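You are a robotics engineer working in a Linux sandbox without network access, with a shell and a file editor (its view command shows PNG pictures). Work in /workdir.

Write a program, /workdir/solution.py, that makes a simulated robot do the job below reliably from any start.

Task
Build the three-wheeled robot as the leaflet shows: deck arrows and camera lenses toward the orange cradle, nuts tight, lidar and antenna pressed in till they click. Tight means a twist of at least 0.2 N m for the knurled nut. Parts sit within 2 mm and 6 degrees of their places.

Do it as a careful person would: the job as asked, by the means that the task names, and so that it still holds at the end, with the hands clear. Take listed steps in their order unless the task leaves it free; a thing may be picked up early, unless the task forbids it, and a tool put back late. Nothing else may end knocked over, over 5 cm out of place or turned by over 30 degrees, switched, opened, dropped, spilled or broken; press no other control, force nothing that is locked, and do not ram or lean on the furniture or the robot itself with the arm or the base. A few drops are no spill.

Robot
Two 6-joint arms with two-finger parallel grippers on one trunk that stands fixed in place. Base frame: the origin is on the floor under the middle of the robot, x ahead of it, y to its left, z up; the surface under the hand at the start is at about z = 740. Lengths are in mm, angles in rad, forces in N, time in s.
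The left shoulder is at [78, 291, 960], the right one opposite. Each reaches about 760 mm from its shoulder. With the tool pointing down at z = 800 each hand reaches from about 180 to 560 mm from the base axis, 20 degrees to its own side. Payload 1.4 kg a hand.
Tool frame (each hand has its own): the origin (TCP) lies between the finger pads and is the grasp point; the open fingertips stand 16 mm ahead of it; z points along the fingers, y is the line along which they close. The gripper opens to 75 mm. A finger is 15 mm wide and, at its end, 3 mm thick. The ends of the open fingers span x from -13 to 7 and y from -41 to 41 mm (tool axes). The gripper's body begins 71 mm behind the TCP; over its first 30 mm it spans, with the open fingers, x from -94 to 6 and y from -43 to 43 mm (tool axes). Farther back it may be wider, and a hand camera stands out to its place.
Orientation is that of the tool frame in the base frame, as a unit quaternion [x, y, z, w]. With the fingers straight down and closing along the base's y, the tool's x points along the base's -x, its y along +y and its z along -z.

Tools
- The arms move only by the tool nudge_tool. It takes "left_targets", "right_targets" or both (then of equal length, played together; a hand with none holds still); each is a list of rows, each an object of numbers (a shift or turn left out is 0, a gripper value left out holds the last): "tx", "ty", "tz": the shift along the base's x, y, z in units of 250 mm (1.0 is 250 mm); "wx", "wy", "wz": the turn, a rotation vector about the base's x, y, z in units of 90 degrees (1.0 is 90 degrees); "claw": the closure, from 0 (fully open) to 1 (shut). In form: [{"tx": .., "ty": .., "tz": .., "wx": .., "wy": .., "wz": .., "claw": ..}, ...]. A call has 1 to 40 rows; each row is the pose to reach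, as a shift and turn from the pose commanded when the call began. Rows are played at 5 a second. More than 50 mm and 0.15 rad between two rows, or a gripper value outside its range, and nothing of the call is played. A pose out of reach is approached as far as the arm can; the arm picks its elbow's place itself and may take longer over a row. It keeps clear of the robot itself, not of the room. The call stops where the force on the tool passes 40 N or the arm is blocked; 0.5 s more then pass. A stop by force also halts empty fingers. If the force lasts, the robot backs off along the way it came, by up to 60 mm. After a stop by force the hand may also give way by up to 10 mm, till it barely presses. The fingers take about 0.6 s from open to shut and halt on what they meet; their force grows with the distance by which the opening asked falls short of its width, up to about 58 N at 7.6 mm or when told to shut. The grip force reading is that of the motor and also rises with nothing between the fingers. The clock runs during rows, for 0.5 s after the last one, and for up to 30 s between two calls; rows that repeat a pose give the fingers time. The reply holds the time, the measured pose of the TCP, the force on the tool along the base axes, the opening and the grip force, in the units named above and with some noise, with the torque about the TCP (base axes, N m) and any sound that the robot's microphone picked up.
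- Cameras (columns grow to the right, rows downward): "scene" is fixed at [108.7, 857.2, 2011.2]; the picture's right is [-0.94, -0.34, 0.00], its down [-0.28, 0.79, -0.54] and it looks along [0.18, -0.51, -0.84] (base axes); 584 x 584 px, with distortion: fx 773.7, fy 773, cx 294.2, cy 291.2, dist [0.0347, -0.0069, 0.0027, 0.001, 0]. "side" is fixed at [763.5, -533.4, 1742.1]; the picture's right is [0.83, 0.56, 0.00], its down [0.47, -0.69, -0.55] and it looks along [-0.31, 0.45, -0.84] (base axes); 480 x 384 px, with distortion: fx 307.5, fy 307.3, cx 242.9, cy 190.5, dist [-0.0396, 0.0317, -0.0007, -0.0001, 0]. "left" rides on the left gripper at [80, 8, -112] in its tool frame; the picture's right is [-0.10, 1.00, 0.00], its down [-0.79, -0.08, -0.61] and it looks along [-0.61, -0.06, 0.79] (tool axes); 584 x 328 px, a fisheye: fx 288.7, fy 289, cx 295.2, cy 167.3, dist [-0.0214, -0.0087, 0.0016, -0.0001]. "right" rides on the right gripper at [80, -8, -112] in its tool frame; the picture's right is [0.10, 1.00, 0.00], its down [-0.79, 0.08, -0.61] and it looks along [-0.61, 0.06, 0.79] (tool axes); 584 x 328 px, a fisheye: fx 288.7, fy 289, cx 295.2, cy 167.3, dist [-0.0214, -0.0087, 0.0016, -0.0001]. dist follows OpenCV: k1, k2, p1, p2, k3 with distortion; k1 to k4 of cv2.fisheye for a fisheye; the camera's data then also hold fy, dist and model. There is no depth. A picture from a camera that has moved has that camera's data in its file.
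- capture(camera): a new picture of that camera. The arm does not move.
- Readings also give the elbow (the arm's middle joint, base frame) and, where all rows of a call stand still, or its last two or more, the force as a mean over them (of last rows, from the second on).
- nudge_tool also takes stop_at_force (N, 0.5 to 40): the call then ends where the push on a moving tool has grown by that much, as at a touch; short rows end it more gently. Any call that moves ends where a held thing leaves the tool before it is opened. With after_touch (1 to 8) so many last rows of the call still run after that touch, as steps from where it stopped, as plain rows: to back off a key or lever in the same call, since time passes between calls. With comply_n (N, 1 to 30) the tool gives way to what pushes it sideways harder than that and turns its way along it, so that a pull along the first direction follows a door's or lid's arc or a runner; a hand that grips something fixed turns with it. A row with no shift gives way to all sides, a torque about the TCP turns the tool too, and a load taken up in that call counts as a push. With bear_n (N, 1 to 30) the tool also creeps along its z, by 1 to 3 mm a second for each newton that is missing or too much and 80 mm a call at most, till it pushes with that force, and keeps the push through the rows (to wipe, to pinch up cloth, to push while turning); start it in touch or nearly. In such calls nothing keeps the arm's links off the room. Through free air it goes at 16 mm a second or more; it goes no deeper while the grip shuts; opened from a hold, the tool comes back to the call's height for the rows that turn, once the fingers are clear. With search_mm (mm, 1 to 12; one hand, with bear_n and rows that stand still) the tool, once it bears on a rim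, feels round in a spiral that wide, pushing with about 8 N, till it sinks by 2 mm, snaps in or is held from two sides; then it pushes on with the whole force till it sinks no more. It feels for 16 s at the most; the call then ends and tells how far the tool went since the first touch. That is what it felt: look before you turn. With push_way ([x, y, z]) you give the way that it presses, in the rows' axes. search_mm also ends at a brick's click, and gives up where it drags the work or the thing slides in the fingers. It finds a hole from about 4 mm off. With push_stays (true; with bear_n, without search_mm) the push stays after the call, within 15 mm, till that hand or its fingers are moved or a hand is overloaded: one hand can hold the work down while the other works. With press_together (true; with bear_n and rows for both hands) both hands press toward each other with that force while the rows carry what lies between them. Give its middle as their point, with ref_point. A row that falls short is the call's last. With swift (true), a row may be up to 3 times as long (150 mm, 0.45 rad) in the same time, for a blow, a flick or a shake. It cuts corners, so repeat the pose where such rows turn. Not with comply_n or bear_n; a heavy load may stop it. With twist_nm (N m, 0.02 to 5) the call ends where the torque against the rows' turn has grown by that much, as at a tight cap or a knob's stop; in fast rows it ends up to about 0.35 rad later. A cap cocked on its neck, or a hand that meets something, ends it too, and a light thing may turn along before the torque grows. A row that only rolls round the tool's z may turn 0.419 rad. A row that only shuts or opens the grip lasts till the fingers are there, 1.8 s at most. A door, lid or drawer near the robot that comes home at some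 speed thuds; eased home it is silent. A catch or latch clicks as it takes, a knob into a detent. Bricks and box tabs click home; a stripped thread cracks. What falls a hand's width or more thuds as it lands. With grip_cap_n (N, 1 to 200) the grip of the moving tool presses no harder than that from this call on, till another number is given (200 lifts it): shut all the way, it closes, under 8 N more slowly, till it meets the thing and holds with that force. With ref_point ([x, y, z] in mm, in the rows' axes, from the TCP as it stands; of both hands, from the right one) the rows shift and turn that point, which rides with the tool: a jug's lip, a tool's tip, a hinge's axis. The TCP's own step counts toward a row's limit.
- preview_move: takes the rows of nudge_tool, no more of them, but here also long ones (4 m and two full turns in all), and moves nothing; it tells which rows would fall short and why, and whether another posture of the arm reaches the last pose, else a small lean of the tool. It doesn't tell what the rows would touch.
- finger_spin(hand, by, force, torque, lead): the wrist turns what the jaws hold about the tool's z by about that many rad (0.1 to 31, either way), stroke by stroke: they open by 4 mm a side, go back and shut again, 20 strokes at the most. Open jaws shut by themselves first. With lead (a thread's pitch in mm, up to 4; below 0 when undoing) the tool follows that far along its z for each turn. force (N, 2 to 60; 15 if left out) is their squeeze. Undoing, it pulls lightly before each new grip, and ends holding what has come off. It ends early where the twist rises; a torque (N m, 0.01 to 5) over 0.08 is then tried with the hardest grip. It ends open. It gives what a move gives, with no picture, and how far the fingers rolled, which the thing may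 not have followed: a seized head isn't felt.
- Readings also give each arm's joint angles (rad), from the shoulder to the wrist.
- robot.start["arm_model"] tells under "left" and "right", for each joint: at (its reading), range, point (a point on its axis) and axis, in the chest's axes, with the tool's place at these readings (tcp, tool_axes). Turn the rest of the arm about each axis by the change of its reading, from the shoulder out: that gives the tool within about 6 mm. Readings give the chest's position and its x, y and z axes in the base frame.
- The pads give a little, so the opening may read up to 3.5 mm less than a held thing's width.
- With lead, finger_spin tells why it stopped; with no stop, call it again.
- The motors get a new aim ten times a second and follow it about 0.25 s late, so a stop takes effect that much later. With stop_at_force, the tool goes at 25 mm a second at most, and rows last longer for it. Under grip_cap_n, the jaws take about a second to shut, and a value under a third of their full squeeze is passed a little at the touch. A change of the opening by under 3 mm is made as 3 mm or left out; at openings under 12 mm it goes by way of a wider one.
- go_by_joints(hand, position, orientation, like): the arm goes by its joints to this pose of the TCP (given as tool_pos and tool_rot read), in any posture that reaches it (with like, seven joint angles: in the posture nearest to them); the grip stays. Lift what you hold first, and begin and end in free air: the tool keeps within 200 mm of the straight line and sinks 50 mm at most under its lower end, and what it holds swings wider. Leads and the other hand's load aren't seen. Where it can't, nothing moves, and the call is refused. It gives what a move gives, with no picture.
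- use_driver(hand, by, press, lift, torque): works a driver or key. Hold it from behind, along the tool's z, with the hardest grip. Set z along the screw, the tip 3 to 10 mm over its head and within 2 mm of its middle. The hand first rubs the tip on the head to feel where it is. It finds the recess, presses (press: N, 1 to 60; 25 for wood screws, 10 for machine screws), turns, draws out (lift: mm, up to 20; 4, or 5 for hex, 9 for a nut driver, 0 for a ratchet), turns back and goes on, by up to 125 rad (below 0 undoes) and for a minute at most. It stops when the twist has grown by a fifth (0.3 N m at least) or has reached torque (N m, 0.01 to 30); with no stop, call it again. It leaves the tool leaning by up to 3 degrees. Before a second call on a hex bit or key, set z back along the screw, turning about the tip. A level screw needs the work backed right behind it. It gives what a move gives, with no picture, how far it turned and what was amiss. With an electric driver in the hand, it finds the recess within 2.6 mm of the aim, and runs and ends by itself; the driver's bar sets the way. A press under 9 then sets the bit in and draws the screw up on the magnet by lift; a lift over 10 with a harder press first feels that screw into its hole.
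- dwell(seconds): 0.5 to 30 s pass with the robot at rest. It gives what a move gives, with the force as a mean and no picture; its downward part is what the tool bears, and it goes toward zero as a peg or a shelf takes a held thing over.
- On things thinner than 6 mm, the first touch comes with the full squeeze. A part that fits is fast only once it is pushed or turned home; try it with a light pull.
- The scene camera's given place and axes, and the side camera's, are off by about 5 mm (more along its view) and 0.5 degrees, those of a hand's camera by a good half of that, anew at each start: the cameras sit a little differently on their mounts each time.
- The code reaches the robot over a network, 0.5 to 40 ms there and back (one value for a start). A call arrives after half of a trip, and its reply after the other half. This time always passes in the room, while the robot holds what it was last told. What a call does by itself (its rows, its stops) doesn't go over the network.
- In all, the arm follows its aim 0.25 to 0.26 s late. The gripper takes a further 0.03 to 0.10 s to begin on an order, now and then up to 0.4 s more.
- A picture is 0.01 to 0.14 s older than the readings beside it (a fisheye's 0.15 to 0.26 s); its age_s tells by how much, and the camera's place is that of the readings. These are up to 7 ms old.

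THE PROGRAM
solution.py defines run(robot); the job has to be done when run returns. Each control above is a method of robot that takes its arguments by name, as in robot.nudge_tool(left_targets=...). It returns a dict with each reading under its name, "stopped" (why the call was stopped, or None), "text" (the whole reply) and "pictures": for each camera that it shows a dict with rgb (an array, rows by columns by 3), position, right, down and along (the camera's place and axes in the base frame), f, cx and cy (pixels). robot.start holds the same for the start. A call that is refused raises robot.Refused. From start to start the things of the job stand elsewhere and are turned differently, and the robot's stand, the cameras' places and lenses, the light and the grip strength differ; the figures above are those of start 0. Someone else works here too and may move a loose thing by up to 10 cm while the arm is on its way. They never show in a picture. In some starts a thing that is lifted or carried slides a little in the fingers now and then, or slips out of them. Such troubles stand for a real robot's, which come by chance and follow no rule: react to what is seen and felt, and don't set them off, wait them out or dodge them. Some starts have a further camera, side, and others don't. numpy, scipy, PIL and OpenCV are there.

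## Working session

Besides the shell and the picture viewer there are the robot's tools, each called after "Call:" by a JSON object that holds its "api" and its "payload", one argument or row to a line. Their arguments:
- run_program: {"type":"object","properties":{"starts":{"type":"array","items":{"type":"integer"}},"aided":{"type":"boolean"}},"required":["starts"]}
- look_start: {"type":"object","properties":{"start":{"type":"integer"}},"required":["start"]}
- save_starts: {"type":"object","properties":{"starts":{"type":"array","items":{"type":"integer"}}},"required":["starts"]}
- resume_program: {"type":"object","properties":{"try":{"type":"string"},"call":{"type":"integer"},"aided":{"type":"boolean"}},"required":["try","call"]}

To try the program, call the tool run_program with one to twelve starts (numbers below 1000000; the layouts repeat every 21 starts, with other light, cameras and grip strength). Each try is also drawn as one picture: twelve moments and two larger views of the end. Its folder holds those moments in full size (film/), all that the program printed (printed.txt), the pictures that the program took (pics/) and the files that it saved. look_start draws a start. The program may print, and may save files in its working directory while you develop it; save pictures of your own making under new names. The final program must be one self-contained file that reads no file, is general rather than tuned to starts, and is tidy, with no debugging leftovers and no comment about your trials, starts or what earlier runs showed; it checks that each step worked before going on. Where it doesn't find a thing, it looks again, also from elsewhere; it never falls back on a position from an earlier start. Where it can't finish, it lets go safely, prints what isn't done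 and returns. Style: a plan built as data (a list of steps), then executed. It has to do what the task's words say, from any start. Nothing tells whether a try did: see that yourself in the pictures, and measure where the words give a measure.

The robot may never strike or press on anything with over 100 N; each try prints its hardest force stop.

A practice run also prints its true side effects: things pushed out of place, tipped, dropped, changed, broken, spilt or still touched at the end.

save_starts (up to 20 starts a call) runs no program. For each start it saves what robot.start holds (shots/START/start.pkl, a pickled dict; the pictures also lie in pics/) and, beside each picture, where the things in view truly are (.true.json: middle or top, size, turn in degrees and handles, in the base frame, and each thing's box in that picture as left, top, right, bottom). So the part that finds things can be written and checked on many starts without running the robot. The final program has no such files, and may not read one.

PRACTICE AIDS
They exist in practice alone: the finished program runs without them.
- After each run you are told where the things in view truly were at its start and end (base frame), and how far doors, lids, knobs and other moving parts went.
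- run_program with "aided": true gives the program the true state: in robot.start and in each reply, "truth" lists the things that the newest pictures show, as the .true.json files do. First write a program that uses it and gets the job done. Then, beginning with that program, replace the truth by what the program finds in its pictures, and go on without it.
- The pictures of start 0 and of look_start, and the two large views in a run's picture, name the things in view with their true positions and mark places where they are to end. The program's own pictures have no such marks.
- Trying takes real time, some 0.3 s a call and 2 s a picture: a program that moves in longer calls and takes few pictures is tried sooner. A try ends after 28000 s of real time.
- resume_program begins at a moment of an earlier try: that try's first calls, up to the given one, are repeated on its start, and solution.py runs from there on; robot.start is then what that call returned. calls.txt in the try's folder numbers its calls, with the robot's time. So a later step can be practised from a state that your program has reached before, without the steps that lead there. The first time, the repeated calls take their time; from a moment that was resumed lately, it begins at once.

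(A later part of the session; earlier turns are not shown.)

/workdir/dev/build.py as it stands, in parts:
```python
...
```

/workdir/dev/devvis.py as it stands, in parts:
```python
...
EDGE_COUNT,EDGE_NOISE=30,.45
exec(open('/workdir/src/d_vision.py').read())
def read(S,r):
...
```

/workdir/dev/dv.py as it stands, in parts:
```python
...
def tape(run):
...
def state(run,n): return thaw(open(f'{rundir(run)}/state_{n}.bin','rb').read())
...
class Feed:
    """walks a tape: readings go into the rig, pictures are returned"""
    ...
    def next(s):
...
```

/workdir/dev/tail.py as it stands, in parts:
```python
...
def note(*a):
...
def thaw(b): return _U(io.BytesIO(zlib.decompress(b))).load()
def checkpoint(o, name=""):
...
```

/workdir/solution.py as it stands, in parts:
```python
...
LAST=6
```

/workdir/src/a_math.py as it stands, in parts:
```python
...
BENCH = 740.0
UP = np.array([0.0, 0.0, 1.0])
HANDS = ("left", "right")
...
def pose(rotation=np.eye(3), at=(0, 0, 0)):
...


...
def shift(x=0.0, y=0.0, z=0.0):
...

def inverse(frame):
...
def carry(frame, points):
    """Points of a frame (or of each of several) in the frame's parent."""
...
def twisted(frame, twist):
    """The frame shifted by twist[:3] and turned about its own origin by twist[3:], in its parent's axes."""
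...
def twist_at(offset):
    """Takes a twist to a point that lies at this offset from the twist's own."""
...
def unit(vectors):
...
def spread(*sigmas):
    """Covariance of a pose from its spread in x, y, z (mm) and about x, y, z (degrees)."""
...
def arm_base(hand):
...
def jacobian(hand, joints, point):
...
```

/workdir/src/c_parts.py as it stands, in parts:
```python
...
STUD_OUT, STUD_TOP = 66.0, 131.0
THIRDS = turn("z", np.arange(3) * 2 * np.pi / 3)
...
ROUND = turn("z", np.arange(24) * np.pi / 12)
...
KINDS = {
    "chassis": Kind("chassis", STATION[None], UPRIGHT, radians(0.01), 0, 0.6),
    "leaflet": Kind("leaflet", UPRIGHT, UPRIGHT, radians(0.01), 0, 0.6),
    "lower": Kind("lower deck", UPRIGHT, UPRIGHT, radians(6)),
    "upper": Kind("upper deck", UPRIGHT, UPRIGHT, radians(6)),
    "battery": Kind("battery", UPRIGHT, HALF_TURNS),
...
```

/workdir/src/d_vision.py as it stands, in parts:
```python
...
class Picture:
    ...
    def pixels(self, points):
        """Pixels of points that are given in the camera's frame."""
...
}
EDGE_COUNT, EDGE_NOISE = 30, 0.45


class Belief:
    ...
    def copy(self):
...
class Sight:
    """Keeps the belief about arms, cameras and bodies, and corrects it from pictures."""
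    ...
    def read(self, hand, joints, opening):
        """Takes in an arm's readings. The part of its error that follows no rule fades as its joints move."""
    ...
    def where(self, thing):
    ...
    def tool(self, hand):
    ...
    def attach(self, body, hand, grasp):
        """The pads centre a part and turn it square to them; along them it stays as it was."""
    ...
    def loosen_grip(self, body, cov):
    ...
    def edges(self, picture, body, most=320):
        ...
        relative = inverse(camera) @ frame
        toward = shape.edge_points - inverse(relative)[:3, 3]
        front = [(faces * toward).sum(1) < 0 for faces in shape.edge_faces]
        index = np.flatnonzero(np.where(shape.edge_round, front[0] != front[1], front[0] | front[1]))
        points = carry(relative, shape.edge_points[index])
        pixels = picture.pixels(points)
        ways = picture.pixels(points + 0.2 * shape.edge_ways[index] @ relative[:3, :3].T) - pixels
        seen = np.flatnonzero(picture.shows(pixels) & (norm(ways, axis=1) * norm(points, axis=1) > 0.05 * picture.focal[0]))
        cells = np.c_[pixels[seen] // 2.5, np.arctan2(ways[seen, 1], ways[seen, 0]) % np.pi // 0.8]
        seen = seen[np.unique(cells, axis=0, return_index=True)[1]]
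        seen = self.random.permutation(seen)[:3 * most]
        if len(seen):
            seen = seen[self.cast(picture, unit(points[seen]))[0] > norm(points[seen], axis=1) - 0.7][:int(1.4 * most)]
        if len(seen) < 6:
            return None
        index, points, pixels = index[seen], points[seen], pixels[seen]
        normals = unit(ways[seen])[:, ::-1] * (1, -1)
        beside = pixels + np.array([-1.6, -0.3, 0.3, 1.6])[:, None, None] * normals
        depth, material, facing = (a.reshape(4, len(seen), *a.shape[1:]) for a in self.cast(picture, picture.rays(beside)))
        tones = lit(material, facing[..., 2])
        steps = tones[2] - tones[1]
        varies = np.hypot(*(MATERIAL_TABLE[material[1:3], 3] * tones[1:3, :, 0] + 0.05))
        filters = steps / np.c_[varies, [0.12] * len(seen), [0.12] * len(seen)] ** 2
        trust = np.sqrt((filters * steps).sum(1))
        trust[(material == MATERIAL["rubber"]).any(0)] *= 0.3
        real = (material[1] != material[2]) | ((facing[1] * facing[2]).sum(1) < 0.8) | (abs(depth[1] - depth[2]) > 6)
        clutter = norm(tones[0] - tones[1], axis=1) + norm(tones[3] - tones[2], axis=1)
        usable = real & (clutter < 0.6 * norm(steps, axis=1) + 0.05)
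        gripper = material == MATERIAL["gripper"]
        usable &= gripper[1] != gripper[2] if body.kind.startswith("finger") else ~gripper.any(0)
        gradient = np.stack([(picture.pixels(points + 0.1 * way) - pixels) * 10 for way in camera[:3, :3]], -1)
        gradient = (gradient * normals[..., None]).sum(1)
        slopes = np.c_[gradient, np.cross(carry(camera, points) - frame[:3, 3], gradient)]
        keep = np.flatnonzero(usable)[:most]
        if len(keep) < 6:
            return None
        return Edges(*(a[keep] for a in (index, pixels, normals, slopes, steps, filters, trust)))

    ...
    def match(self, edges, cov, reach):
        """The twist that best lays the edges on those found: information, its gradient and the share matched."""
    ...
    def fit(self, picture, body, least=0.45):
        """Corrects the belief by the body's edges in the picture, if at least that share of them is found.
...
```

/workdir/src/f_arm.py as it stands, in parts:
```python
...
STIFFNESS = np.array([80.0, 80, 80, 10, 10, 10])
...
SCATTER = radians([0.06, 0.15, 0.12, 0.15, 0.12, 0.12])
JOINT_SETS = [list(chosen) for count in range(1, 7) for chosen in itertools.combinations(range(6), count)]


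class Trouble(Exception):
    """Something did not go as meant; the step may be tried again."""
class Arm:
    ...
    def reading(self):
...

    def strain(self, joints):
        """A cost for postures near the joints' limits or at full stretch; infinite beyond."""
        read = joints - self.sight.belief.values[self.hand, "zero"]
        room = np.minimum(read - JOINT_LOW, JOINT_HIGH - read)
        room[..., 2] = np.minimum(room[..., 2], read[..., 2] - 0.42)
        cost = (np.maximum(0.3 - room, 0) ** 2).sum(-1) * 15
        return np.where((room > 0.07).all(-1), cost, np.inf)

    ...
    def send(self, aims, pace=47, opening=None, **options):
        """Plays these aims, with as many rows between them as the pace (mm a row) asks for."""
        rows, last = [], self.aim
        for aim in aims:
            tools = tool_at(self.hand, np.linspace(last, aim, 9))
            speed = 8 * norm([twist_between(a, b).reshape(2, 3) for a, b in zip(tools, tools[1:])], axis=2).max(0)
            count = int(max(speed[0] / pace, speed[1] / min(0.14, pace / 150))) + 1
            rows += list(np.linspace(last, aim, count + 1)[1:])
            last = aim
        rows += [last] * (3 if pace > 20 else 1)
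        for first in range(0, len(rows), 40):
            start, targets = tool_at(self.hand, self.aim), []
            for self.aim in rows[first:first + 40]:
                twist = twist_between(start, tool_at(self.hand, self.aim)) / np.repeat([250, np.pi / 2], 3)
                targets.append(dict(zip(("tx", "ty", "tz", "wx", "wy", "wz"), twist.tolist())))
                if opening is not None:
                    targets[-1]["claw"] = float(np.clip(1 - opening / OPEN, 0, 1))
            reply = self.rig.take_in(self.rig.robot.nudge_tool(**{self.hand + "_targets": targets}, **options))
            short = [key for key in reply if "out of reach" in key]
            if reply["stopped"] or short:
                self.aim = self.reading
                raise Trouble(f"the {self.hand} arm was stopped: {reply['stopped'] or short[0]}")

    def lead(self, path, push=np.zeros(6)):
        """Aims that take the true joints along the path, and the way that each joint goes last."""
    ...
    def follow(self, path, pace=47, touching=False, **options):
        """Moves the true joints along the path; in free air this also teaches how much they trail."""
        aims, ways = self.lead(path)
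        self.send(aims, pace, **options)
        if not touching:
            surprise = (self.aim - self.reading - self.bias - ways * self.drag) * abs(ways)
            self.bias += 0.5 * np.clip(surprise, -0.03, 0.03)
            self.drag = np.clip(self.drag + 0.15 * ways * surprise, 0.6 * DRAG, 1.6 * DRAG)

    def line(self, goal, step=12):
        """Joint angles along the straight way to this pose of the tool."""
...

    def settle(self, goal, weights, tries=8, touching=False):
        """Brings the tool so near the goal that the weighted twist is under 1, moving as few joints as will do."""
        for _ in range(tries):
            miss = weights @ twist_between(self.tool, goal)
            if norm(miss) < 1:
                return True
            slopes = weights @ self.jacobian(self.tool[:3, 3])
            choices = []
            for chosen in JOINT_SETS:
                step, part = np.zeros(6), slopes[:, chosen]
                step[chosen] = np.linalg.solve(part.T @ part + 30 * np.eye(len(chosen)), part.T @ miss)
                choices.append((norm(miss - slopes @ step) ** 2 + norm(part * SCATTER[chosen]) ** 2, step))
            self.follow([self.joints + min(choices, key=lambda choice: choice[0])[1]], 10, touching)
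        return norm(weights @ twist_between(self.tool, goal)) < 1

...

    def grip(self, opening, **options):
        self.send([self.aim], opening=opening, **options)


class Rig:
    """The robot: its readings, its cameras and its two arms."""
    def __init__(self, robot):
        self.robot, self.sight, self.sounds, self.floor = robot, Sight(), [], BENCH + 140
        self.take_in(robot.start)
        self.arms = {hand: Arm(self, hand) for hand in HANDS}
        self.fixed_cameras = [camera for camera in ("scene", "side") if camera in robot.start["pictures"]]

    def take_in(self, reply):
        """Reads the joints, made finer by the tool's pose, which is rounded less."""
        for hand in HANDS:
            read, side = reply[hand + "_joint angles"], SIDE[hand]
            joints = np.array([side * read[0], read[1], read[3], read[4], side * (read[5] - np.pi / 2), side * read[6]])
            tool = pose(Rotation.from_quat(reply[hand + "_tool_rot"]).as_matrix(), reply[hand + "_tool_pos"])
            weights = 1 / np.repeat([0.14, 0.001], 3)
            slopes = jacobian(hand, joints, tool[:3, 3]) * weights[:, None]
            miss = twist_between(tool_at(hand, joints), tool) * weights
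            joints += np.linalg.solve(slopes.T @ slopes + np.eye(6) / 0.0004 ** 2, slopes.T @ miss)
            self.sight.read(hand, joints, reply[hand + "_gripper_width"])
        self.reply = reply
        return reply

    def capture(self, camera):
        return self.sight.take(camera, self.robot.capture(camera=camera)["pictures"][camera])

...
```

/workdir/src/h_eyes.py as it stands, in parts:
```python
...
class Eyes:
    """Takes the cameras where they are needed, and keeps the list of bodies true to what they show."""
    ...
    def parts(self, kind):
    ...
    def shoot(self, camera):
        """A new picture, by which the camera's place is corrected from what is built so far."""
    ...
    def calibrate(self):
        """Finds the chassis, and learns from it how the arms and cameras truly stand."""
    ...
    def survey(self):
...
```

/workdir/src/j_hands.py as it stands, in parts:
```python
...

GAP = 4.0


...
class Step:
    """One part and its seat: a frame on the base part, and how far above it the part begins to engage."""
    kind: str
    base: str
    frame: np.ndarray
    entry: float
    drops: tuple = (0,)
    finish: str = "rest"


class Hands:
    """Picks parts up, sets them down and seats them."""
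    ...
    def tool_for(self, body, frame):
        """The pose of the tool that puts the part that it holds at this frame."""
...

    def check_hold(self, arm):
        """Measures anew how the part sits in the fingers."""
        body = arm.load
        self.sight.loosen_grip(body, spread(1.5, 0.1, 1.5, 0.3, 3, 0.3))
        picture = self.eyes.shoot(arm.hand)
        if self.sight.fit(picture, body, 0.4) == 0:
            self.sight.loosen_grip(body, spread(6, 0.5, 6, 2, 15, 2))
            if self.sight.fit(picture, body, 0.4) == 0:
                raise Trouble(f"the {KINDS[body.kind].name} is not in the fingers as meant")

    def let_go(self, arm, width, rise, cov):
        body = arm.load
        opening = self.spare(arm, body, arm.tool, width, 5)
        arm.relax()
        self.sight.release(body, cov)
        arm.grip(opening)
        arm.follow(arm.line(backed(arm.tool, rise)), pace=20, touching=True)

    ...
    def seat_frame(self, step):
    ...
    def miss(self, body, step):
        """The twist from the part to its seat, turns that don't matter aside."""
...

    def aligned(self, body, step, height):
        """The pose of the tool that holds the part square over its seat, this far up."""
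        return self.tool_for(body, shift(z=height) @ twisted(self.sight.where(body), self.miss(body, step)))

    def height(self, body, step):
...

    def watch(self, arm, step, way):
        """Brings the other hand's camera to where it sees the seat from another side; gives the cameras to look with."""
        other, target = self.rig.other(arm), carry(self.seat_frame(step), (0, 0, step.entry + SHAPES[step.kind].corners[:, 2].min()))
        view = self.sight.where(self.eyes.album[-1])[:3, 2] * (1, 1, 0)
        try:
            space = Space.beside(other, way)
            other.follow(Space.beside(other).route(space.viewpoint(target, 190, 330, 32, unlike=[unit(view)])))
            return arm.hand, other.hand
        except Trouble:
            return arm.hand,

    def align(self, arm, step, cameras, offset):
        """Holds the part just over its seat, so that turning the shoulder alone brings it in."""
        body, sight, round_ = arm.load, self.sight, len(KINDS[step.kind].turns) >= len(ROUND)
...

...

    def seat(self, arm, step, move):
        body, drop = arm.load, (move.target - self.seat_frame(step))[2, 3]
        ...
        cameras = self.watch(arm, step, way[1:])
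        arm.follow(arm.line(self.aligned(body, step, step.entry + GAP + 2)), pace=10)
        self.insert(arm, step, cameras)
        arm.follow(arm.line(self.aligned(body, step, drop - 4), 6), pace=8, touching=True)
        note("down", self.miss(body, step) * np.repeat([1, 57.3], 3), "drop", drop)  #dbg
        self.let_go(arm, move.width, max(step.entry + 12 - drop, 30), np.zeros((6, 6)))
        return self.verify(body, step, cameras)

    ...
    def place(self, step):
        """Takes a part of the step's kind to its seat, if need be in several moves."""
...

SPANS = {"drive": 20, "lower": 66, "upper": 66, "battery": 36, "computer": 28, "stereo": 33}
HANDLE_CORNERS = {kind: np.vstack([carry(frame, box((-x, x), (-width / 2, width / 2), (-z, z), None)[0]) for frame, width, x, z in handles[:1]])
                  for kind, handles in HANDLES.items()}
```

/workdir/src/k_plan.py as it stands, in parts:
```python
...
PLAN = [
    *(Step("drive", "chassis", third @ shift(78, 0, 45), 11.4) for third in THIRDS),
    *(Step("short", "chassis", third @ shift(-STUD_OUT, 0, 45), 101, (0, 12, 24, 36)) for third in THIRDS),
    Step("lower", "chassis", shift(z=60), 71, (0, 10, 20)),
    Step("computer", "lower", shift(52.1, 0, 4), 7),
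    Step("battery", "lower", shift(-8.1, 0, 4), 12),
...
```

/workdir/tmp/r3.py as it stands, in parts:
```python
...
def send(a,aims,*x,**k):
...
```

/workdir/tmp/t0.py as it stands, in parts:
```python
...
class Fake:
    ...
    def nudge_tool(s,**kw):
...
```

```bash
cd /workdir && cat > dev/m_x1.py <<'EOF'
def resume(run, n):
    import glob
    _TAPE.base = n
    return thaw(open(glob.glob(f"/workdir/runs/{run}*/state_{n}.bin")[0], "rb").read())
def dev_main(robot):
    eyes = resume("013", 55); rig = eyes.rig; S = rig.sight; hands = Hands(eyes); step = PLAN[0]
    arm = rig.arms["left"]; body = arm.load
    def rt():
        m = hands.miss(body, step); out = unit((S.where(body)[:3, 3] - arm_base(arm.hand)) * (1, 1, 0))
        return np.r_[-m[:3] @ out, -m[:3] @ np.cross(UP, out), -m[2] - step.entry, -np.degrees(m[3:])]
    def see():
        for c in HANDS: S.fit(eyes.shoot(c), body, 0.3)
    def prep(dr, dt):
        out = unit((S.where(body)[:3, 3] - arm_base(arm.hand)) * (1, 1, 0)); off = dr * out + dt * np.cross(UP, out)
        arm.follow(arm.line(shift(z=step.entry + 10 - hands.height(body, step)) @ arm.tool), pace=10, touching=True)
        see()
        arm.follow(arm.line(pose(at=off - 2 * out) @ hands.aligned(body, step, step.entry + 6)), pace=10)
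        arm.follow(arm.line(pose(at=off) @ hands.aligned(body, step, step.entry + 1.5)), pace=10)
        note("prep", (dr, dt), rt(), "lag", np.degrees(arm.aim - arm.reading))
    for dr, dt in ((-2.5, 1.5), (-2.5, -1.5), (-3, 0)):
        prep(dr, dt)
        foot = S.where(body)[:3, 3] - UP * 15; J = arm.jacobian(foot); out = unit((foot - arm_base(arm.hand)) * (1, 1, 0)); tan = np.cross(UP, out)
        arm.follow([arm.joints + (0, (rt()[2] + 6) / -J[2, 1], 0, 0, 0, 0)], pace=4, touching=True)
        note("landed", rt(), "lag", np.degrees(arm.aim - arm.reading), rig.reply["left_force"])
        radial = np.zeros(6); radial[1:3] = np.linalg.solve(np.array([out @ J[:3, 1:3], J[2, 1:3]]), (1, 0))
        side = np.r_[1 / (tan @ J[:3, 0]), np.zeros(5)]
        base = arm.aim.copy(); base[0] = arm.reading[0] - rt()[1] * side[0]; base[2] = arm.reading[2] + arm.bias[2] - arm.drag[2]
        for k in range(12):
            arm.send([base + radial * 0.6 * k + side * 7 * (-1) ** k], pace=3.5)
            note("  rub", k, rt(), "lag", np.degrees(arm.aim - arm.reading), rig.reply["left_force"])
            if rt()[2] < -2.5: break
        see(); note("seen", rt())
    for dr, dt in ((2, 0), (-1.5, 2), (0, -2.5)):
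        prep(dr, dt)
        r = rig.take_in(robot.nudge_tool(left_targets=[{}] * 2, bear_n=8, search_mm=4, push_way=[0, 0, -1]))
        note("search", rt(), r["t"], [l for l in r["text"].split("\n") if not l.startswith(("left", "right", "chest", "t:"))], r["left_force"])
        see(); note("seen", rt())
        r = rig.take_in(robot.nudge_tool(left_targets=[{"tz": 0.02 * k} for k in range(1, 6)], stop_at_force=0.5))
        note("resync", rt(), r["stopped"]); arm.aim = arm.reading
EOF
python dev/build.py dev/m_x1.py
```

```text
built 2120 lines
```

Call:
{"api": "resume_program", "payload": {
  "try": "013",
  "call": 55,
  "aided": true
}}

```text
refused: try: one of 010_start2, 011_start10, 011_start2, 012_start3, 012_start9, 012_start0, 012_start5, 012_start7, 012_start12, 012_start10, 012_start13, 013_start14
```

Call:
{"api": "resume_program", "payload": {
  "try": "013_start14",
  "call": 55,
  "aided": true
}}

```text
start 14: the program ran to its end; ended at 259 s after 74 calls; force stops 0; side effects: ov drive3 is still touched; picture: runs/014_start14/film.png
truly, at the start (base frame, mm): drive unit middle [234.0, 364.0, 761.0], turned 76.0 degrees; drive unit middle [471.0, 480.0, 761.0], turned 135.0 degrees; drive unit middle [291.0, 170.0, 771.0], turned 180.0 degrees; short spacer middle [285.0, -45.0, 755.0], turned 93.0 degrees; short spacer middle [311.0, 111.0, 755.0], turned -38.0 degrees; short spacer middle [242.0, -422.0, 761.0], turned 21.0 degrees; long spacer middle [352.0, -408.0, 765.0], turned -141.0 degrees; long spacer middle [352.0, -506.0, 765.0], turned -76.0 degrees; long spacer middle [359.0, -247.0, 765.0], turned -102.0 degrees; lower deck middle [470.0, 215.0, 760.0], turned -90.0 degrees; upper deck middle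 [470.0, -255.0, 761.0], turned -90.0 degrees; robot battery middle [606.0, 350.0, 755.0], turned 71.0 degrees; robot computer middle [348.0, 308.0, 751.0], turned 92.0 degrees; stereo camera middle [292.0, -389.0, 754.0], turned -100.0 degrees; knurled nut middle [575.0, -485.0, 748.0], turned 81.0 degrees; knurled nut middle [435.0, -371.0, 748.0], turned 6.0 degrees
truly, at the end (base frame, mm): drive unit middle [234.0, 364.0, 761.0], turned 76.0 degrees; drive unit middle [471.0, 480.0, 761.0], turned 135.0 degrees; drive unit middle [351.0, -24.0, 797.0], turned -179.0 degrees; short spacer middle [285.0, -45.0, 755.0], turned 93.0 degrees; short spacer middle [311.0, 111.0, 755.0], turned -38.0 degrees; short spacer middle [242.0, -422.0, 761.0], turned 21.0 degrees; long spacer middle [352.0, -408.0, 765.0], turned -141.0 degrees; long spacer middle [352.0, -506.0, 765.0], turned -76.0 degrees; long spacer middle [359.0, -247.0, 765.0], turned -102.0 degrees; lower deck middle [470.0, 215.0, 760.0], turned -90.0 degrees; upper deck middle [470.0, -255.0, 761.0], turned -90.0 degrees; robot battery middle [606.0, 350.0, 755.0], turned 71.0 degrees; robot computer middle [348.0, 308.0, 751.0], turned 92.0 degrees; stereo camera middle [292.0, -389.0, 754.0], turned -100.0 degrees; knurled nut middle [575.0, -485.0, 748.0], turned 81.0 degrees; knurled nut middle [435.0, -371.0, 748.0], turned 6.0 degrees
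calls 74 pics 24 real 278s in calls 193s
```

```bash
cd /workdir && d=$(ls -d runs/* | tail -1); echo $d; grep -v " fit " $d/notes.txt | cut -c1-330
```

```text
runs/014_start14
[60 91s] prep (-2.50 1.50) [-1.69  1.99  2.49  0.06 -0.24 -0.25] lag [-0.1   1.04 -1.42 -0.34  1.24  0.63]
[61 93s] landed [-1.08  1.94 -0.74 -0.07 -0.08 -0.18] lag [-0.17  1.8  -1.43  0.09  1.03  0.62] (-5.30 4.70 1.20)
[62 94s]   rub 0 [-0.74  2.61 -0.79 -0.11 -0.1  -0.31] lag [ 0.4   1.72 -1.39  0.07  1.02  0.42] (-5.10 3.10 0.70)
[63 96s]   rub 1 [-1.09 -1.35 -1.78  0.   -0.03 -0.98] lag [-0.73  1.66 -1.52  0.09  1.05  0.3 ] (-4.00 6.10 1.20)
[64 98s]   rub 2 [-1.83  0.09 -5.78  0.22  0.37 -0.78] lag [ 0.58  1.06 -1.46  0.1   0.94  0.25] (-5.60 3.40 -1.10)
[66 101s] seen [ 0.05  0.5  -5.4  -0.04  0.04 -0.9 ]
[71 109s] prep (-2.50 -1.50) [-5.19 -1.84  0.1   0.27  0.43  0.12] lag [-0.38 -1.95 -0.1  -0.35  1.14 -0.49]
[72 112s] landed [-5.58 -1.91 -0.99  0.4   0.51  0.11] lag [-0.36  1.37 -0.09 -0.33  1.22 -0.48] (-0.90 2.30 3.00)
[73 114s]   rub 0 [-5.24  0.75 -0.82  0.27  0.55  0.52] lag [ 0.58  1.35 -1.43 -0.32  1.   -0.47] (-5.80 4.80 -0.80)
[74 116s]   rub 1 [-4.91 -3.01 -0.87  0.24  0.51  0.11] lag [-0.49  1.44 -1.58 -0.23  1.   -0.39] (-4.50 5.00 -1.30)
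[75 118s]   rub 2 [-3.78 -1.9  -1.04 -0.22  0.84  0.51] lag [ 0.7   1.28 -1.45 -0.21  0.43 -0.37] (-5.10 3.40 -1.00)
[76 120s]   rub 3 [-2.35 -2.77 -0.78 -0.35  0.67  0.38] lag [-0.72  1.26 -1.33 -0.16  0.45 -0.36] (-3.30 4.80 0.90)
[77 122s]   rub 4 [-2.2  -0.99 -1.07 -0.41  0.79  0.66] lag [ 0.56  1.2  -1.34 -0.21  0.33 -0.36] (-5.00 3.70 -0.50)
[78 124s]   rub 5 [-1.73 -3.29 -0.81 -0.47  0.72  0.47] lag [-0.69  1.31 -1.47 -0.16  0.33 -0.25] (-4.30 5.70 -1.00)
[79 127s]   rub 6 [-1.7  -1.27 -1.17 -0.51  0.84  0.74] lag [ 0.55  1.25 -1.49 -0.21  0.22 -0.37] (-6.10 4.60 0.10)
[80 129s]   rub 7 [-0.64 -2.09 -0.71 -0.64  0.73  0.62] lag [-0.9   1.29 -1.44 -0.19  0.21 -0.36] (-3.80 4.70 0.20)
[81 131s]   rub 8 [-0.6   0.08 -1.53 -0.58  0.78  0.92] lag [ 0.39  1.18 -1.47 -0.2   0.21 -0.35] (-5.60 4.10 -1.70)
[82 134s]   rub 9 [ 0.39 -2.71 -3.58 -0.43  0.64  0.49] lag [-0.71  0.86 -1.34 -0.06  0.61 -0.26] (-3.70 5.30 -1.40)
[84 136s] seen [ 0.48 -0.47 -3.29 -0.28  0.42  0.52]
[89 144s] prep (-3 0) [-4.43 -1.16  1.53 -0.05  0.24 -0.12] lag [ 0.5   0.74  0.07 -0.36  0.99 -0.77]
[90 146s] landed [-4.15 -0.92 -0.53 -0.06  0.27  0.14] lag [ 0.45  1.47 -0.02 -0.04  0.96 -0.47] (0.20 -0.40 3.40)
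[91 147s]   rub 0 [-3.81  1.26 -0.34 -0.49  0.67  0.69] lag [ 0.52  1.4  -1.25 -0.05  0.36 -0.47] (-5.90 4.40 0.10)
[92 150s]   rub 1 [-3.56 -0.14  0.05 -0.53  0.63  0.61] lag [-0.84  1.52 -1.38 -0.05  0.36 -0.38] (-4.00 5.10 -0.10)
[93 152s]   rub 2 [-2.36  0.43 -0.59 -0.62  0.62  0.67] lag [ 0.63  1.32 -1.13 -0.26  0.3  -0.47] (-6.10 3.70 0.50)
[94 154s]   rub 3 [-2.29 -0.58 -0.33 -0.65  0.61  0.59] lag [-0.81  1.44 -1.29 -0.25  0.29 -0.37] (-4.30 3.80 0.90)
[95 156s]   rub 4 [-2.15  0.1  -0.52 -0.66  0.61  0.64] lag [ 0.66  1.46 -1.38 -0.24  0.29 -0.48] (-3.30 2.90 0.10)
[96 158s]   rub 5 [-1.89 -1.9  -0.75 -0.75  0.66  0.47] lag [-0.68  1.5  -1.52 -0.17  0.19 -0.37] (-4.30 5.40 0.70)
[97 161s]   rub 6 [-1.36 -0.79 -0.89 -0.75  0.6   0.72] lag [ 0.71  1.48 -1.52 -0.17  0.28 -0.26] (-4.70 3.10 -0.30)
[98 163s]   rub 7 [-1.52 -1.71 -1.06 -0.67  0.57  0.57] lag [-0.67  1.54 -1.67 -0.18  0.35 -0.26] (-4.00 5.50 0.40)
[99 165s]   rub 8 [-0.44  0.4  -2.08 -0.73  0.61  0.86] lag [ 0.56  1.27 -1.44 -0.08  0.29 -0.27] (-4.80 4.60 -1.70)
[100 168s]   rub 9 [-0.64 -1.06 -2.79 -0.69  0.66  0.69] lag [-0.78  1.26 -1.62  0.08  0.29 -0.25] (-3.30 5.10 -0.30)
[102 170s] seen [ 0.22 -0.42 -2.27 -0.82  0.47  0.56]
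[107 177s] prep (2 0) [ 1.59  0.71  3.73 -0.16 -0.12  0.31] lag [-0.51  1.15 -1.77 -0.33  1.18 -0.58]
[108 202s] search [ 2.78 -0.51 -2.02 -1.06 -0.53  0.35] 209.80 (the left tool went since the first touch: [-0.4, 0.1, 0.2]) (-3.90 5.70 6.90)
[110 205s] seen [ 3.75 -0.32 -0.21 -1.23 -0.66  0.36]
[111 206s] resync [ 4.13  0.04  0.83 -1.29 -0.81  0.33] stopped in row 2 (left hand): the force on the tool changed by as much as was asked; the commanded pose now lies on the row's line, as far along as the tool got
[116 214s] prep (-1.50 2) [-0.43  1.85  1.69 -0.06 -0.42 -0.08] lag [ 0.62  1.   -1.87  0.06 -0.26  0.72]
[117 238s] search [ 0.79  1.43 -1.06 -0.74 -1.02 -0.46] 233.50 (the left tool went since the first touch: [-0.4, 0.0, 0.2]) (-2.20 3.00 5.90)
[119 240s] seen [ 0.85  1.96  0.   -0.74 -1.06 -0.5 ]
[120 242s] resync [ 1.43  1.84  0.64 -0.89 -1.11 -0.49] stopped in row 4 (left hand): the force on the tool changed by as much as was asked; the commanded pose now lies on the row's line, as far along as the tool got
[125 249s] prep (0 -2.50) [-0.22 -2.38  1.39  0.37  0.3   0.45] lag [ 0.6   0.16  1.85 -1.09  1.35  1.25]
[126 273s] search [ 1.21 -4.28 -1.26 -1.18  0.06  0.67] 257.60 (the left tool went since the first touch: [-0.8, -0.3, -0.4]) (1.70 -0.70 7.30)
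[128 276s] seen [ 1.62 -3.58 -0.32 -1.25 -0.03  0.75]
[129 277s] resync [ 2.15 -3.63  0.34 -1.3  -0.17  0.71] stopped in row 3 (left hand): the force on the tool changed by as much as was asked; the commanded pose now lies on the row's line, as far along as the tool got
```

```bash
cd /workdir && python - <<'EOF'
import re
p='src/d_vision.py'; s=open(p).read()
s=s.replace("""        cells = np.c_[pixels[seen] // 2.5, np.arctan2""","""        grain = np.clip(GRAIN * picture.focal[0] / norm(points, axis=1), 1, 3)[:, None]
        cells = np.c_[pixels[seen] // (2.5 * np.median(grain)), np.arctan2""")
s=s.replace("""        index, points, pixels = index[seen], points[seen], pixels[seen]
        normals = unit(ways[seen])[:, ::-1] * (1, -1)
""","""        index, points, pixels, grain = index[seen], points[seen], pixels[seen], grain[seen]
        normals = unit(ways[seen])[:, ::-1] * (1, -1) * grain
""")
s=s.replace("gradient = (gradient * normals[..., None]).sum(1)\n","gradient = (gradient * normals[..., None]).sum(1) / grain ** 2\n")
s=s.replace("EDGE_COUNT, EDGE_NOISE = 30, 0.45\n","EDGE_COUNT, EDGE_NOISE = 30, 0.45\nGRAIN = 0.65  # Close up, edges are measured in steps of this length, and not in pixels.\n")
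open(p,'w').write(s)
EOF
grep -n "normals\|slopes\|\.edges(" src/e_search.py
cat > tmp/r4.py <<'EOF'
exec(open('/workdir/dev/dv.py').read())
ECHO=False
L=tape(13)
for G in (0.01,0.5,0.65,0.9):
    GRAIN=G; print('GRAIN',G)
    eyes=state(13,245); S=eyes.sight; F=Feed(13,eyes.rig,245)
    b=min(eyes.parts('drive'),key=lambda b:norm(S.where(b)[:2,3]-(234,364)))
    for k in range(3):
        if k==2:
            while F.i<254: F.i+=1; (L[F.i][0]!='capture') and eyes.rig.take_in(L[F.i][2])
            g=inverse(S.where(b))@S.tool('left'); S.attach(b,'left',g)
        p=F.next()
        if k==2: S.loosen_grip(b,spread(1.5,.1,1.5,.3,3,.3))
        S.fit(p,b,0.1); print(F.i,globals()['_NOTES'][-1][8:])
EOF
OMP_NUM_THREADS=1 python tmp/r4.py
```

```text
63:            facing = -(shape.skin_normals[:count].astype(np.float32) @ turned * points).sum(2) / depth
68:            expected = shades(lit(material, frames[near, 2, :3] @ shape.skin_normals[:count].T))
124:        facing = np.einsum("nij,nkj,ni->nk", frames[:, :3, :3], shape.skin_normals[choices], ways)
GRAIN 0.01
247   fit left drive 0.43 184 (0.90 11023.37) moved [ 0.29 -0.4   0.07 -0.01 -0.17  0.01] sd [1.74 0.94 0.81 0.33 0.56 0.25]
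249   fit left drive 0.40 199 (1.03 13380.80) moved [ 4.44  0.08  1.34  0.1  -0.95  0.  ] sd [1.18 0.54 0.49 0.26 0.43 0.21]
256   fit left drive 0.31 193 (1.45 19284.13) moved [ 1.68 -0.81 -1.25 -0.88  1.01  1.52] sd [1.11 2.05 2.59 3.49 1.74 1.57]
GRAIN 0.5
247   fit left drive 0.45 183 (0.89 11035.23) moved [ 0.28 -0.47  0.11 -0.01 -0.13 -0.01] sd [1.74 0.94 0.81 0.33 0.56 0.25]
249   fit left drive 0.43 193 (1.03 13393.11) moved [ 4.39  0.09  1.33  0.1  -0.9   0.  ] sd [1.18 0.55 0.49 0.27 0.44 0.21]
256   fit left drive 0.56 180 (1.43 19608.77) moved [ 1.51 -1.36 -0.44  0.87  1.98  1.48] sd [1.11 2.05 2.59 3.5  1.74 1.57]
GRAIN 0.65
247   fit left drive 0.51 171 (0.90 11021.18) moved [ 0.3  -0.41  0.05  0.01 -0.08 -0.01] sd [1.74 0.94 0.81 0.33 0.56 0.25]
249   fit left drive 0.50 180 (1.03 13375.03) moved [ 4.43  0.11  1.36  0.13 -0.9  -0.01] sd [1.19 0.57 0.5  0.28 0.46 0.22]
256   fit left drive 0.64 169 (1.42 19605.79) moved [ 1.41 -1.38 -0.43  0.83  1.8   1.51] sd [1.11 2.05 2.59 3.5  1.74 1.57]
GRAIN 0.9
247   fit left drive 0.58 150 (0.91 11019.51) moved [ 0.35 -0.45 -0.01 -0.01 -0.08 -0.05] sd [1.74 0.94 0.81 0.33 0.56 0.25]
249   fit left drive 0.57 160 (1.04 13372.40) moved [ 4.27  0.14  1.31  0.12 -0.86  0.03] sd [1.19 0.59 0.51 0.29 0.48 0.23]
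256   fit left drive 0.68 155 (1.46 19643.93) moved [ 1.38 -1.34 -0.42  1.02  1.55  1.51] sd [1.11 2.05 2.59 3.5  1.74 1.57]
```

```bash
cd /workdir && cat > tmp/z.py <<'EOF'
import sys,re,numpy as np
rows=[]
for l in open(sys.argv[1]):
    m=re.match(r'\[(\d+) .*fit (\w+) (\w+) ([\d.]+) (\d+) .*moved \[(.*)\] sd \[(.*)\]',l)
    if m and float(m[4])>.4:
        mv=np.array(m[6].split(),float); sd=np.array(m[7].split(),float); z=np.abs(mv/sd).max()
        rows.append(z)
        if z>float(sys.argv[2]) and int(m[1])>41: print(m[1],m[2],m[3],m[4],m[5],mv,sd)
print(np.percentile(rows,[50,80,90,97]),len(rows))
EOF
python tmp/z.py runs/013_start14/notes.txt 2.2; python tmp/z.py runs/014_start14/notes.txt 2.2
cat > tmp/r5.py <<'EOF'
exec(open('/workdir/dev/dv.py').read())
L=tape(13)
for i in range(246,257):
    n,kw,r,_=L[i]
    if n=='capture': print(i,'cap',r['pictures']['left'].get('age_s'),r['pictures']['left']['position'],r.get('t'),r.get('left_joint angles'))
    else: print(i,len(kw['left_targets']),r['t'],np.degrees(r['left_joint angles']),r['left_tool_pos'])
EOF
python tmp/r5.py
```

```text
45 left chassis 0.71 233 [ 4.15 -0.96  2.44 -0.27 -0.62  0.18] [1.38 0.87 1.01 0.16 0.23 0.15]
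199 left chassis 0.81 120 [ 0.89  0.03  2.25 -0.06 -0.15  0.16] [1.06 1.04 0.77 0.2  0.2  0.16]
209 left chassis 0.82 123 [-1.07  0.16 -1.85  0.04  0.21  0.08] [0.79 0.77 0.69 0.15 0.16 0.14]
249 left drive 0.41 196 [ 4.34  0.12  1.27  0.11 -0.96 -0.01] [1.17 0.49 0.45 0.23 0.43 0.19]
[0.68368564 1.14705882 1.45122242 1.90604839] 356
86 left chassis 0.80 128 [ 0.23 -0.44  2.23 -0.09 -0.11  0.05] [0.89 0.88 0.72 0.18 0.19 0.11]
87 right drive 0.42 146 [-0.51  0.07  0.76  0.08  0.05 -0.01] [0.23 0.28 0.37 0.29 0.15 0.12]
109 left chassis 0.80 139 [-0.95  0.78 -1.6   0.19  0.15 -0.01] [1.07 1.04 0.71 0.2  0.21 0.13]
[0.86363636 1.4534986  1.65285714 2.23979179] 47
246 22 318.1 [ -9.22 -13.92   0.   163.18  10.43 125.19  62.11] [242.1, 394.4, 811.5]
247 cap 0.218 [202.7 267.6 845.8] None None
248 3 319.4 [ -8.48 -10.49   0.   164.78   5.33 126.28  63.31] [242.7, 394.8, 801.6]
249 cap 0.234 [204.7 267.  833.5] None None
250 2 320.6 [ -7.91 -10.2    0.   164.78   4.01 127.2   64.  ] [247.6, 395.8, 802.9]
251 9 322.9 [ -8.19   1.89   0.   167.48 -10.77 127.2   63.83] [247.4, 396.9, 772.8]
252 3 324.0 [ -9.     2.01   0.   167.59 -11.17 126.28  63.03] [246.4, 397.1, 771.1]
253 2 325.0 [ -8.71   1.2    0.   167.48 -11.29 126.28  63.08] [249.8, 396.8, 774.1]
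254 4 326.5 [ -8.88   1.2    0.   167.48 -11.17 126.39  63.08] [249.2, 397.6, 774.2]
255 7 328.4 [ -8.59 -17.48   0.   162.89  10.31 126.39  63.31] [253.6, 397.1, 825.3]
256 cap 0.217 [213.6 269.1 853.3] None None
```

```bash
cd /workdir && python - <<'EOF'
p='src/f_arm.py'; s=open(p).read()
s=s.replace("rows += [last] * (3 if pace > 20 else 1)","rows += [last] * (2 if pace > 20 else 0)")
s=s.replace("""        self.reply = reply
        return reply

    def capture(self, camera):
""","""        self.reply, self.still = reply, False
        self.clicks += "click" in reply["text"]
        if len(reply["text"].split("\\n")) > 21: note("TEXT", [line for line in reply["text"].split("\\n") if not line.startswith(("left_", "right_", "chest", "t:", "left joints", "right joints"))])  #dbg
        return reply

    def rest(self):
        \"\"\"Lets the joints come to rest.\"\"\"
        if not self.still:
            self.take_in(self.robot.dwell(seconds=0.5))
            self.still = True

    def capture(self, camera):
        self.rest()
""")
s=s.replace("self.robot, self.sight, self.sounds, self.floor = robot, Sight(), [], BENCH + 140","self.robot, self.sight, self.clicks, self.floor = robot, Sight(), 0, BENCH + 140")
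s=s.replace("""        if len(reply["text"].split("\\n")) > 21: note("TEXT", [line""","""        if (extra := [line""").replace(""""left joints", "right joints"))])  #dbg""",""""left joints", "right joints"))]): note("TEXT", extra)  #dbg""")
s=s.replace("""    def settle(self, goal, weights, tries=8, touching=False):""","""    def settle(self, goal, weights, tries, touching=False, usable=range(6)):""")
s=s.replace("""            for chosen in JOINT_SETS:
""","""            for chosen in (list(chosen) for count in range(len(usable)) for chosen in itertools.combinations(usable, count + 1)):
""")
s=s.replace("JOINT_SETS = [list(chosen) for count in range(1, 7) for chosen in itertools.combinations(range(6), count)]\n","")
s=s.replace("""            self.follow([self.joints + min(choices, key=lambda choice: choice[0])[1]], 10, touching)
""","""            self.follow([self.joints + min(choices, key=lambda choice: choice[0])[1]], 10, touching)
""")
s=s.replace("""        aims, ways = self.lead(path)
        self.send(aims, pace, **options)
""","""        aims, ways = self.lead(path)
        self.send(aims + aims[-1:], pace, **options)
""")
s=s.replace("rows += [last] * (2 if pace > 20 else 0)","rows += [last] * (pace > 20)")
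s=s.replace("""    def grip(self, opening, **options):
        self.send([self.aim], opening=opening, **options)""","""    def grip(self, opening, **options):
        self.send([self.aim] * 2, opening=opening, **options)""")
open(p,'w').write(s)

p='src/j_hands.py'; s=open(p).read()
a=s.index("    def aligned(self"); b=s.index("    def watch(")
s=s[:a]+'''    def aligned(self, body, step, height, twist=np.zeros(6)):
        """The pose of the tool that holds the part square over its seat, this far up, but for a twist about its foot."""
        seat, foot = twisted(self.sight.where(body), self.miss(body, step)), self.foot(body, step)
        return self.tool_for(body, twisted(shift(z=height) @ seat, twist_at(self.sight.where(body)[:3, 3] - foot) @ twist))

    def foot(self, body, step):
        return self.sight.where(body)[:3, 3] + UP * FEET[step.kind][0][0, 2]

    def height(self, body, step):
        return -self.miss(body, step)[2]

    def lean(self, step, way):
        """The turn that dips the part's leading corner, so that it finds the seat first and stops at its far wall."""
        feet, dip = FEET[step.kind]
        feet = (feet * (1, 1, 0)) @ self.seat_frame(step)[:3, :3].T
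        slope = np.linalg.pinv(feet)[:, (feet @ way).argmax()]
        return np.cross(UP, slope) * dip / np.ptp(feet @ slope)

'''+s[b:]
a=s.index("    def align(self"); b=s.index("    def seat(self")
s=s[:a]+'''    def see(self, body, cameras):
        """Measures the part that a hand holds with these cameras."""
        pictures = [self.eyes.shoot(camera) for camera in cameras]
        for doubt in (spread(0.4, 0.1, 0.4, 0.3, 1, 0.3), spread(3, 0.5, 3, 2, 6, 2), spread(7, 1, 7, 3, 18, 3)):
            self.sight.loosen_grip(body, doubt)
            shares = [self.sight.fit(picture, body, 0.42) for picture in pictures]
            if 0 not in shares or max(share or 0 for share in shares) > 0.55:
                return True
        return any(shares)

    def approach(self, arm, step, cameras):
        """Brings the part just over its seat and a little short of it, moving outward last."""
        body, out = arm.load, arm.outward(self.seat_frame(step)[:3, 3])
        lean, level = self.lean(step, out), step.entry + abs(FEET[step.kind][1]) / 2 + 3
        arm.follow(arm.line(self.aligned(body, step, level + 1, np.r_[-6 * out, lean])), pace=10)
        self.see(body, cameras)
        goal = self.aligned(body, step, level, np.r_[-1.5 * out, lean])
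        arm.follow(arm.line(goal), pace=6)
        span = norm(FEET[step.kind][0][0, :2]) * (len(KINDS[step.kind].turns) < len(ROUND))
        weights = np.vstack([np.r_[np.cross(UP, out), 0, 0, 0] / 2, np.r_[0, 0, 0, out] / 0.025, np.r_[0, 0, 0, UP] * span / 0.45])
        arm.settle(goal, weights @ twist_at(self.foot(body, step) - arm.tool[:3, 3]), 3, usable=(0, 4, 5))
        note("approach", self.state(arm, step), "lean", np.degrees(lean))  #dbg

    def state(self, arm, step):  #dbg
        m, out = self.miss(arm.load, step), arm.outward(self.seat_frame(step)[:3, 3])  #dbg
        m = -twist_at(self.foot(arm.load, step) - self.sight.where(arm.load)[:3, 3]) @ m  #dbg
        return np.r_[m[:3] @ out, m[:3] @ np.cross(UP, out), m[2] - step.entry, np.degrees(m[3:])]  #dbg

    def rub(self, arm, step, depth, advance):
        """Rubs the part from side to side under a light push, and outward, till it is down at this height."""
        body, foot = arm.load, self.foot(arm.load, step)
        out, slopes = arm.outward(foot), arm.jacobian(foot)
        side = np.cross(UP, out)
        ways = np.array([np.r_[out, 0, 0, 0], np.r_[side, 0, 0, 0], np.r_[UP, 0, 0, 0], np.r_[0, 0, 0, UP]]) @ slopes
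        outward, across, about = np.zeros((3, 6))
        outward[1:3], across[0] = np.linalg.solve(ways[[0, 2], 1:3], (1, 0)), 1 / ways[1, 0]
        about[[0, 5]] = np.linalg.solve(ways[[1, 3]][:, [0, 5]], (0, 1)) * (step.kind in DECKS)

        def off():
            miss = twist_at(self.foot(body, step) - self.sight.where(body)[:3, 3]) @ self.miss(body, step)
            return -miss[:3] @ out, -miss[:3] @ side

        press = arm.bias[1] + arm.drag[1] + radians(0.45)
        aim = arm.reading + arm.bias + slopes[2] * -2 / 1000 / STIFFNESS - off()[1] * across
        aim[2] = min(arm.aim[2], aim[2] - 0.8 * arm.drag[2]) if advance else aim[2]
        swing, last = 7, off()
        for count in range(24):
            fall = np.clip(self.height(body, step) - step.entry - 0.5, 0, 6) + 1.5 * (self.height(body, step) < step.entry - 1.8)
            aim[1] = arm.reading[1] + press + fall / -ways[2, 1]
            aim += outward * advance * (1 + np.clip(-2.5 - last[0], 0, 2))
            arm.send([aim + (-1) ** count * swing * across + (-1) ** (count // 2) * radians(2.2) * about], pace=4)
            now = off()
            note("  rub", count, self.state(arm, step), "swing", swing, "lag", np.degrees(arm.aim - arm.reading))  #dbg
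            if self.height(body, step) < depth:
                return True
            if now[0] > 3 or not advance and count > 4:
                break
            swing, last = np.clip(swing + 0.4 * (5.5 - abs(now[1] - last[1])) * (count > 0), 4, 15), now
        return False

    def insert(self, arm, step, cameras):
        body = arm.load
        for attempt in range(4):
            self.approach(arm, step, cameras)
            if self.rub(arm, step, step.entry - step.catch, 0.6):
                return
            self.see(body, cameras); note("missed", self.state(arm, step))  #dbg
            arm.follow(arm.line(shift(z=step.entry + 8 - self.height(body, step)) @ arm.tool), pace=8, touching=True)
            self.see(body, cameras)
        raise Trouble(f"the {KINDS[step.kind].name} does not go into its seat")

    def lower(self, arm, step, height):
        """Slides the part down its seat to this height."""
        body = arm.load
        for attempt in range(4):
            arm.follow(arm.line(self.aligned(body, step, height - 4), 6), pace=8, touching=True)
            note("down", self.state(arm, step), self.height(body, step), "to", height)  #dbg
            if self.height(body, step) < height + 2.5 or self.rub(arm, step, height + 2.5, 0):
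                return

'''+s[b:]
s=s.replace("""        arm.follow(arm.line(self.aligned(body, step, step.entry + GAP + 2)), pace=10)
        self.insert(arm, step, cameras)
        arm.follow(arm.line(self.aligned(body, step, drop - 4), 6), pace=8, touching=True)
        note("down", self.miss(body, step) * np.repeat([1, 57.3], 3), "drop", drop)  #dbg
""","""        self.insert(arm, step, cameras)
        self.lower(arm, step, drop)
""")
a=s.index("    def check_hold("); b=s.index("    def let_go(")
s=s[:a]+'''    def check_hold(self, arm):
        """Measures anew how the part sits in the fingers."""
        self.sight.loosen_grip(arm.load, spread(1.5, 0.1, 1.5, 0.3, 3, 0.3))
        if not self.see(arm.load, [arm.hand]):
            note("HOLD not seen")  #dbg
            pass

'''+s[b:]
s=s.replace("GAP = 4.0\n","""DECKS = ("lower", "upper")


def outline(half_x, half_y, z=0):
    return np.array([(x, y, z) for x in (-half_x, half_x) for y in (-half_y, half_y)])


def circle(radius, z=0, turns=ROUND):
    return carry(turns, [(-radius, 0, z)])[:, 0]


# The points with which a part meets its seat, and how much lower than the last the first of them is held on the way in.
# A part that goes over a stud leans the other way.
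FEET = {"drive": (outline(13.5, 17.5, -14.5), 3.6), "battery": (outline(17.6, 35.5), 3.6), "computer": (outline(16.5, 27.6), 3.2),
        "stereo": (outline(11.3, 32.3), 3.2), "lidar": (circle(9), 1.2), "antenna": (circle(3.5), 0.5),
        "short": (circle(3, -15), -0.5), "long": (circle(3, -25), -0.5), "nut": (circle(3), -0.4),
        **{kind: (circle(STUD_OUT, 0, THIRDS), 2.0) for kind in DECKS}}
""")
s=s.replace("""    finish: str = "rest"
""","""    finish: str = "rest"
    catch: float = 3.8
""")
s=s.replace("""SPANS = {"drive": 20, "lower": 66, "upper": 66, "battery": 36, "computer": 28, "stereo": 33}\n""","")
open(p,'w').write(s)
p='src/f_arm.py'; s=open(p).read()
s=s.replace("""    def strain(self""","""    def outward(self, point):
        return unit((point - arm_base(self.hand)) * (1, 1, 0))

    def strain(self""")
open(p,'w').write(s)
EOF
cat > dev/m_main.py <<'EOF'
RESUME = None; FIRST = 0; LAST = 19
def resume(run, n):
    import glob
    _TAPE.base = n
    eyes = thaw(open(glob.glob(f"/workdir/runs/{run}*/state_{n}.bin")[0], "rb").read())
    for k, v in dict(clicks=0, still=False).items(): eyes.rig.__dict__.setdefault(k, v)
    return eyes
def dev_main(robot):
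    if RESUME: eyes = resume(*RESUME)
    else:
        eyes = Eyes(Rig(robot))
        eyes.calibrate(); eyes.survey(); checkpoint(eyes, "surveyed")
    hands = Hands(eyes)
    for k, step in list(enumerate(PLAN))[FIRST:LAST]:
        note("=== STEP", k, step.kind)
        hands.place(step); checkpoint(eyes, f"done {k}")
EOF
cat > n <<'EOF'
#!/bin/bash
# n [run] [grep -v pattern]: short notes of a run
d=$(ls -d /workdir/runs/${1:-}* | tail -1); echo $d; grep -v " fit \|candidate\|found ${2:+\\|$2}" $d/notes.txt | sed 's/  */ /g' | cut -c1-${W:-200}
EOF
chmod +x n; python dev/build.py dev/m_main.py "RESUME=('013',41)" LAST=13
```

```text
built 2178 lines
```

Call:
{"api": "resume_program", "payload": {
  "try": "013_start14",
  "call": 41,
  "aided": true
}}

```text
start 14: the program ran to its end; ended at 273 s after 140 calls; force stops 0; side effects: ov drive1 is still touched; picture: runs/015_start14/film.png
truly, at the start (base frame, mm): drive unit middle [234.0, 364.0, 761.0], turned 76.0 degrees; drive unit middle [471.0, 480.0, 761.0], turned 135.0 degrees; drive unit middle [291.0, 170.0, 771.0], turned 180.0 degrees; short spacer middle [285.0, -45.0, 755.0], turned 93.0 degrees; short spacer middle [311.0, 111.0, 755.0], turned -38.0 degrees; short spacer middle [242.0, -422.0, 761.0], turned 21.0 degrees; long spacer middle [352.0, -408.0, 765.0], turned -141.0 degrees; long spacer middle [352.0, -506.0, 765.0], turned -76.0 degrees; long spacer middle [359.0, -247.0, 765.0], turned -102.0 degrees; lower deck middle [470.0, 215.0, 760.0], turned -90.0 degrees; upper deck middle [470.0, -255.0, 761.0], turned -90.0 degrees; robot battery middle [606.0, 350.0, 755.0], turned 71.0 degrees; robot computer middle [348.0, 308.0, 751.0], turned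 92.0 degrees; stereo camera middle [292.0, -389.0, 754.0], turned -100.0 degrees; knurled nut middle [575.0, -485.0, 748.0], turned 81.0 degrees; knurled nut middle [435.0, -371.0, 748.0], turned 6.0 degrees
truly, at the end (base frame, mm): drive unit middle [264.0, 397.0, 1011.0], turned 26.0 degrees; drive unit middle [461.0, 489.0, 761.0], turned 135.0 degrees; drive unit middle [352.0, -20.0, 785.0], turned -180.0 degrees; short spacer middle [285.0, -45.0, 755.0], turned 93.0 degrees; short spacer middle [311.0, 111.0, 755.0], turned -38.0 degrees; short spacer middle [242.0, -422.0, 761.0], turned 21.0 degrees; long spacer middle [352.0, -408.0, 765.0], turned -141.0 degrees; long spacer middle [352.0, -506.0, 765.0], turned -76.0 degrees; long spacer middle [359.0, -247.0, 765.0], turned -102.0 degrees; lower deck middle [470.0, 215.0, 760.0], turned -90.0 degrees; upper deck middle [470.0, -255.0, 761.0], turned -90.0 degrees; robot battery middle [606.0, 350.0, 755.0], turned 71.0 degrees; robot computer middle [348.0, 308.0, 751.0], turned 92.0 degrees; stereo camera middle [292.0, -389.0, 754.0], turned -100.0 degrees; knurled nut middle [575.0, -485.0, 748.0], turned 81.0 degrees; knurled nut middle [435.0, -371.0, 748.0], turned 6.0 degrees
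, f"done {k}")
    ~~~~~~~~~~~^^^^^^
  File "solution.py", line 2067, in place
    body = min((body for body in self.eyes.parts(step.kind) if not body.seated),
               key=lambda body: norm((self.sight.where(body) - self.seat_frame(step))[:3, 3]))
ValueError: min() iterable argument is empty

calls 140 pics 43 real 315s in calls 230s
```

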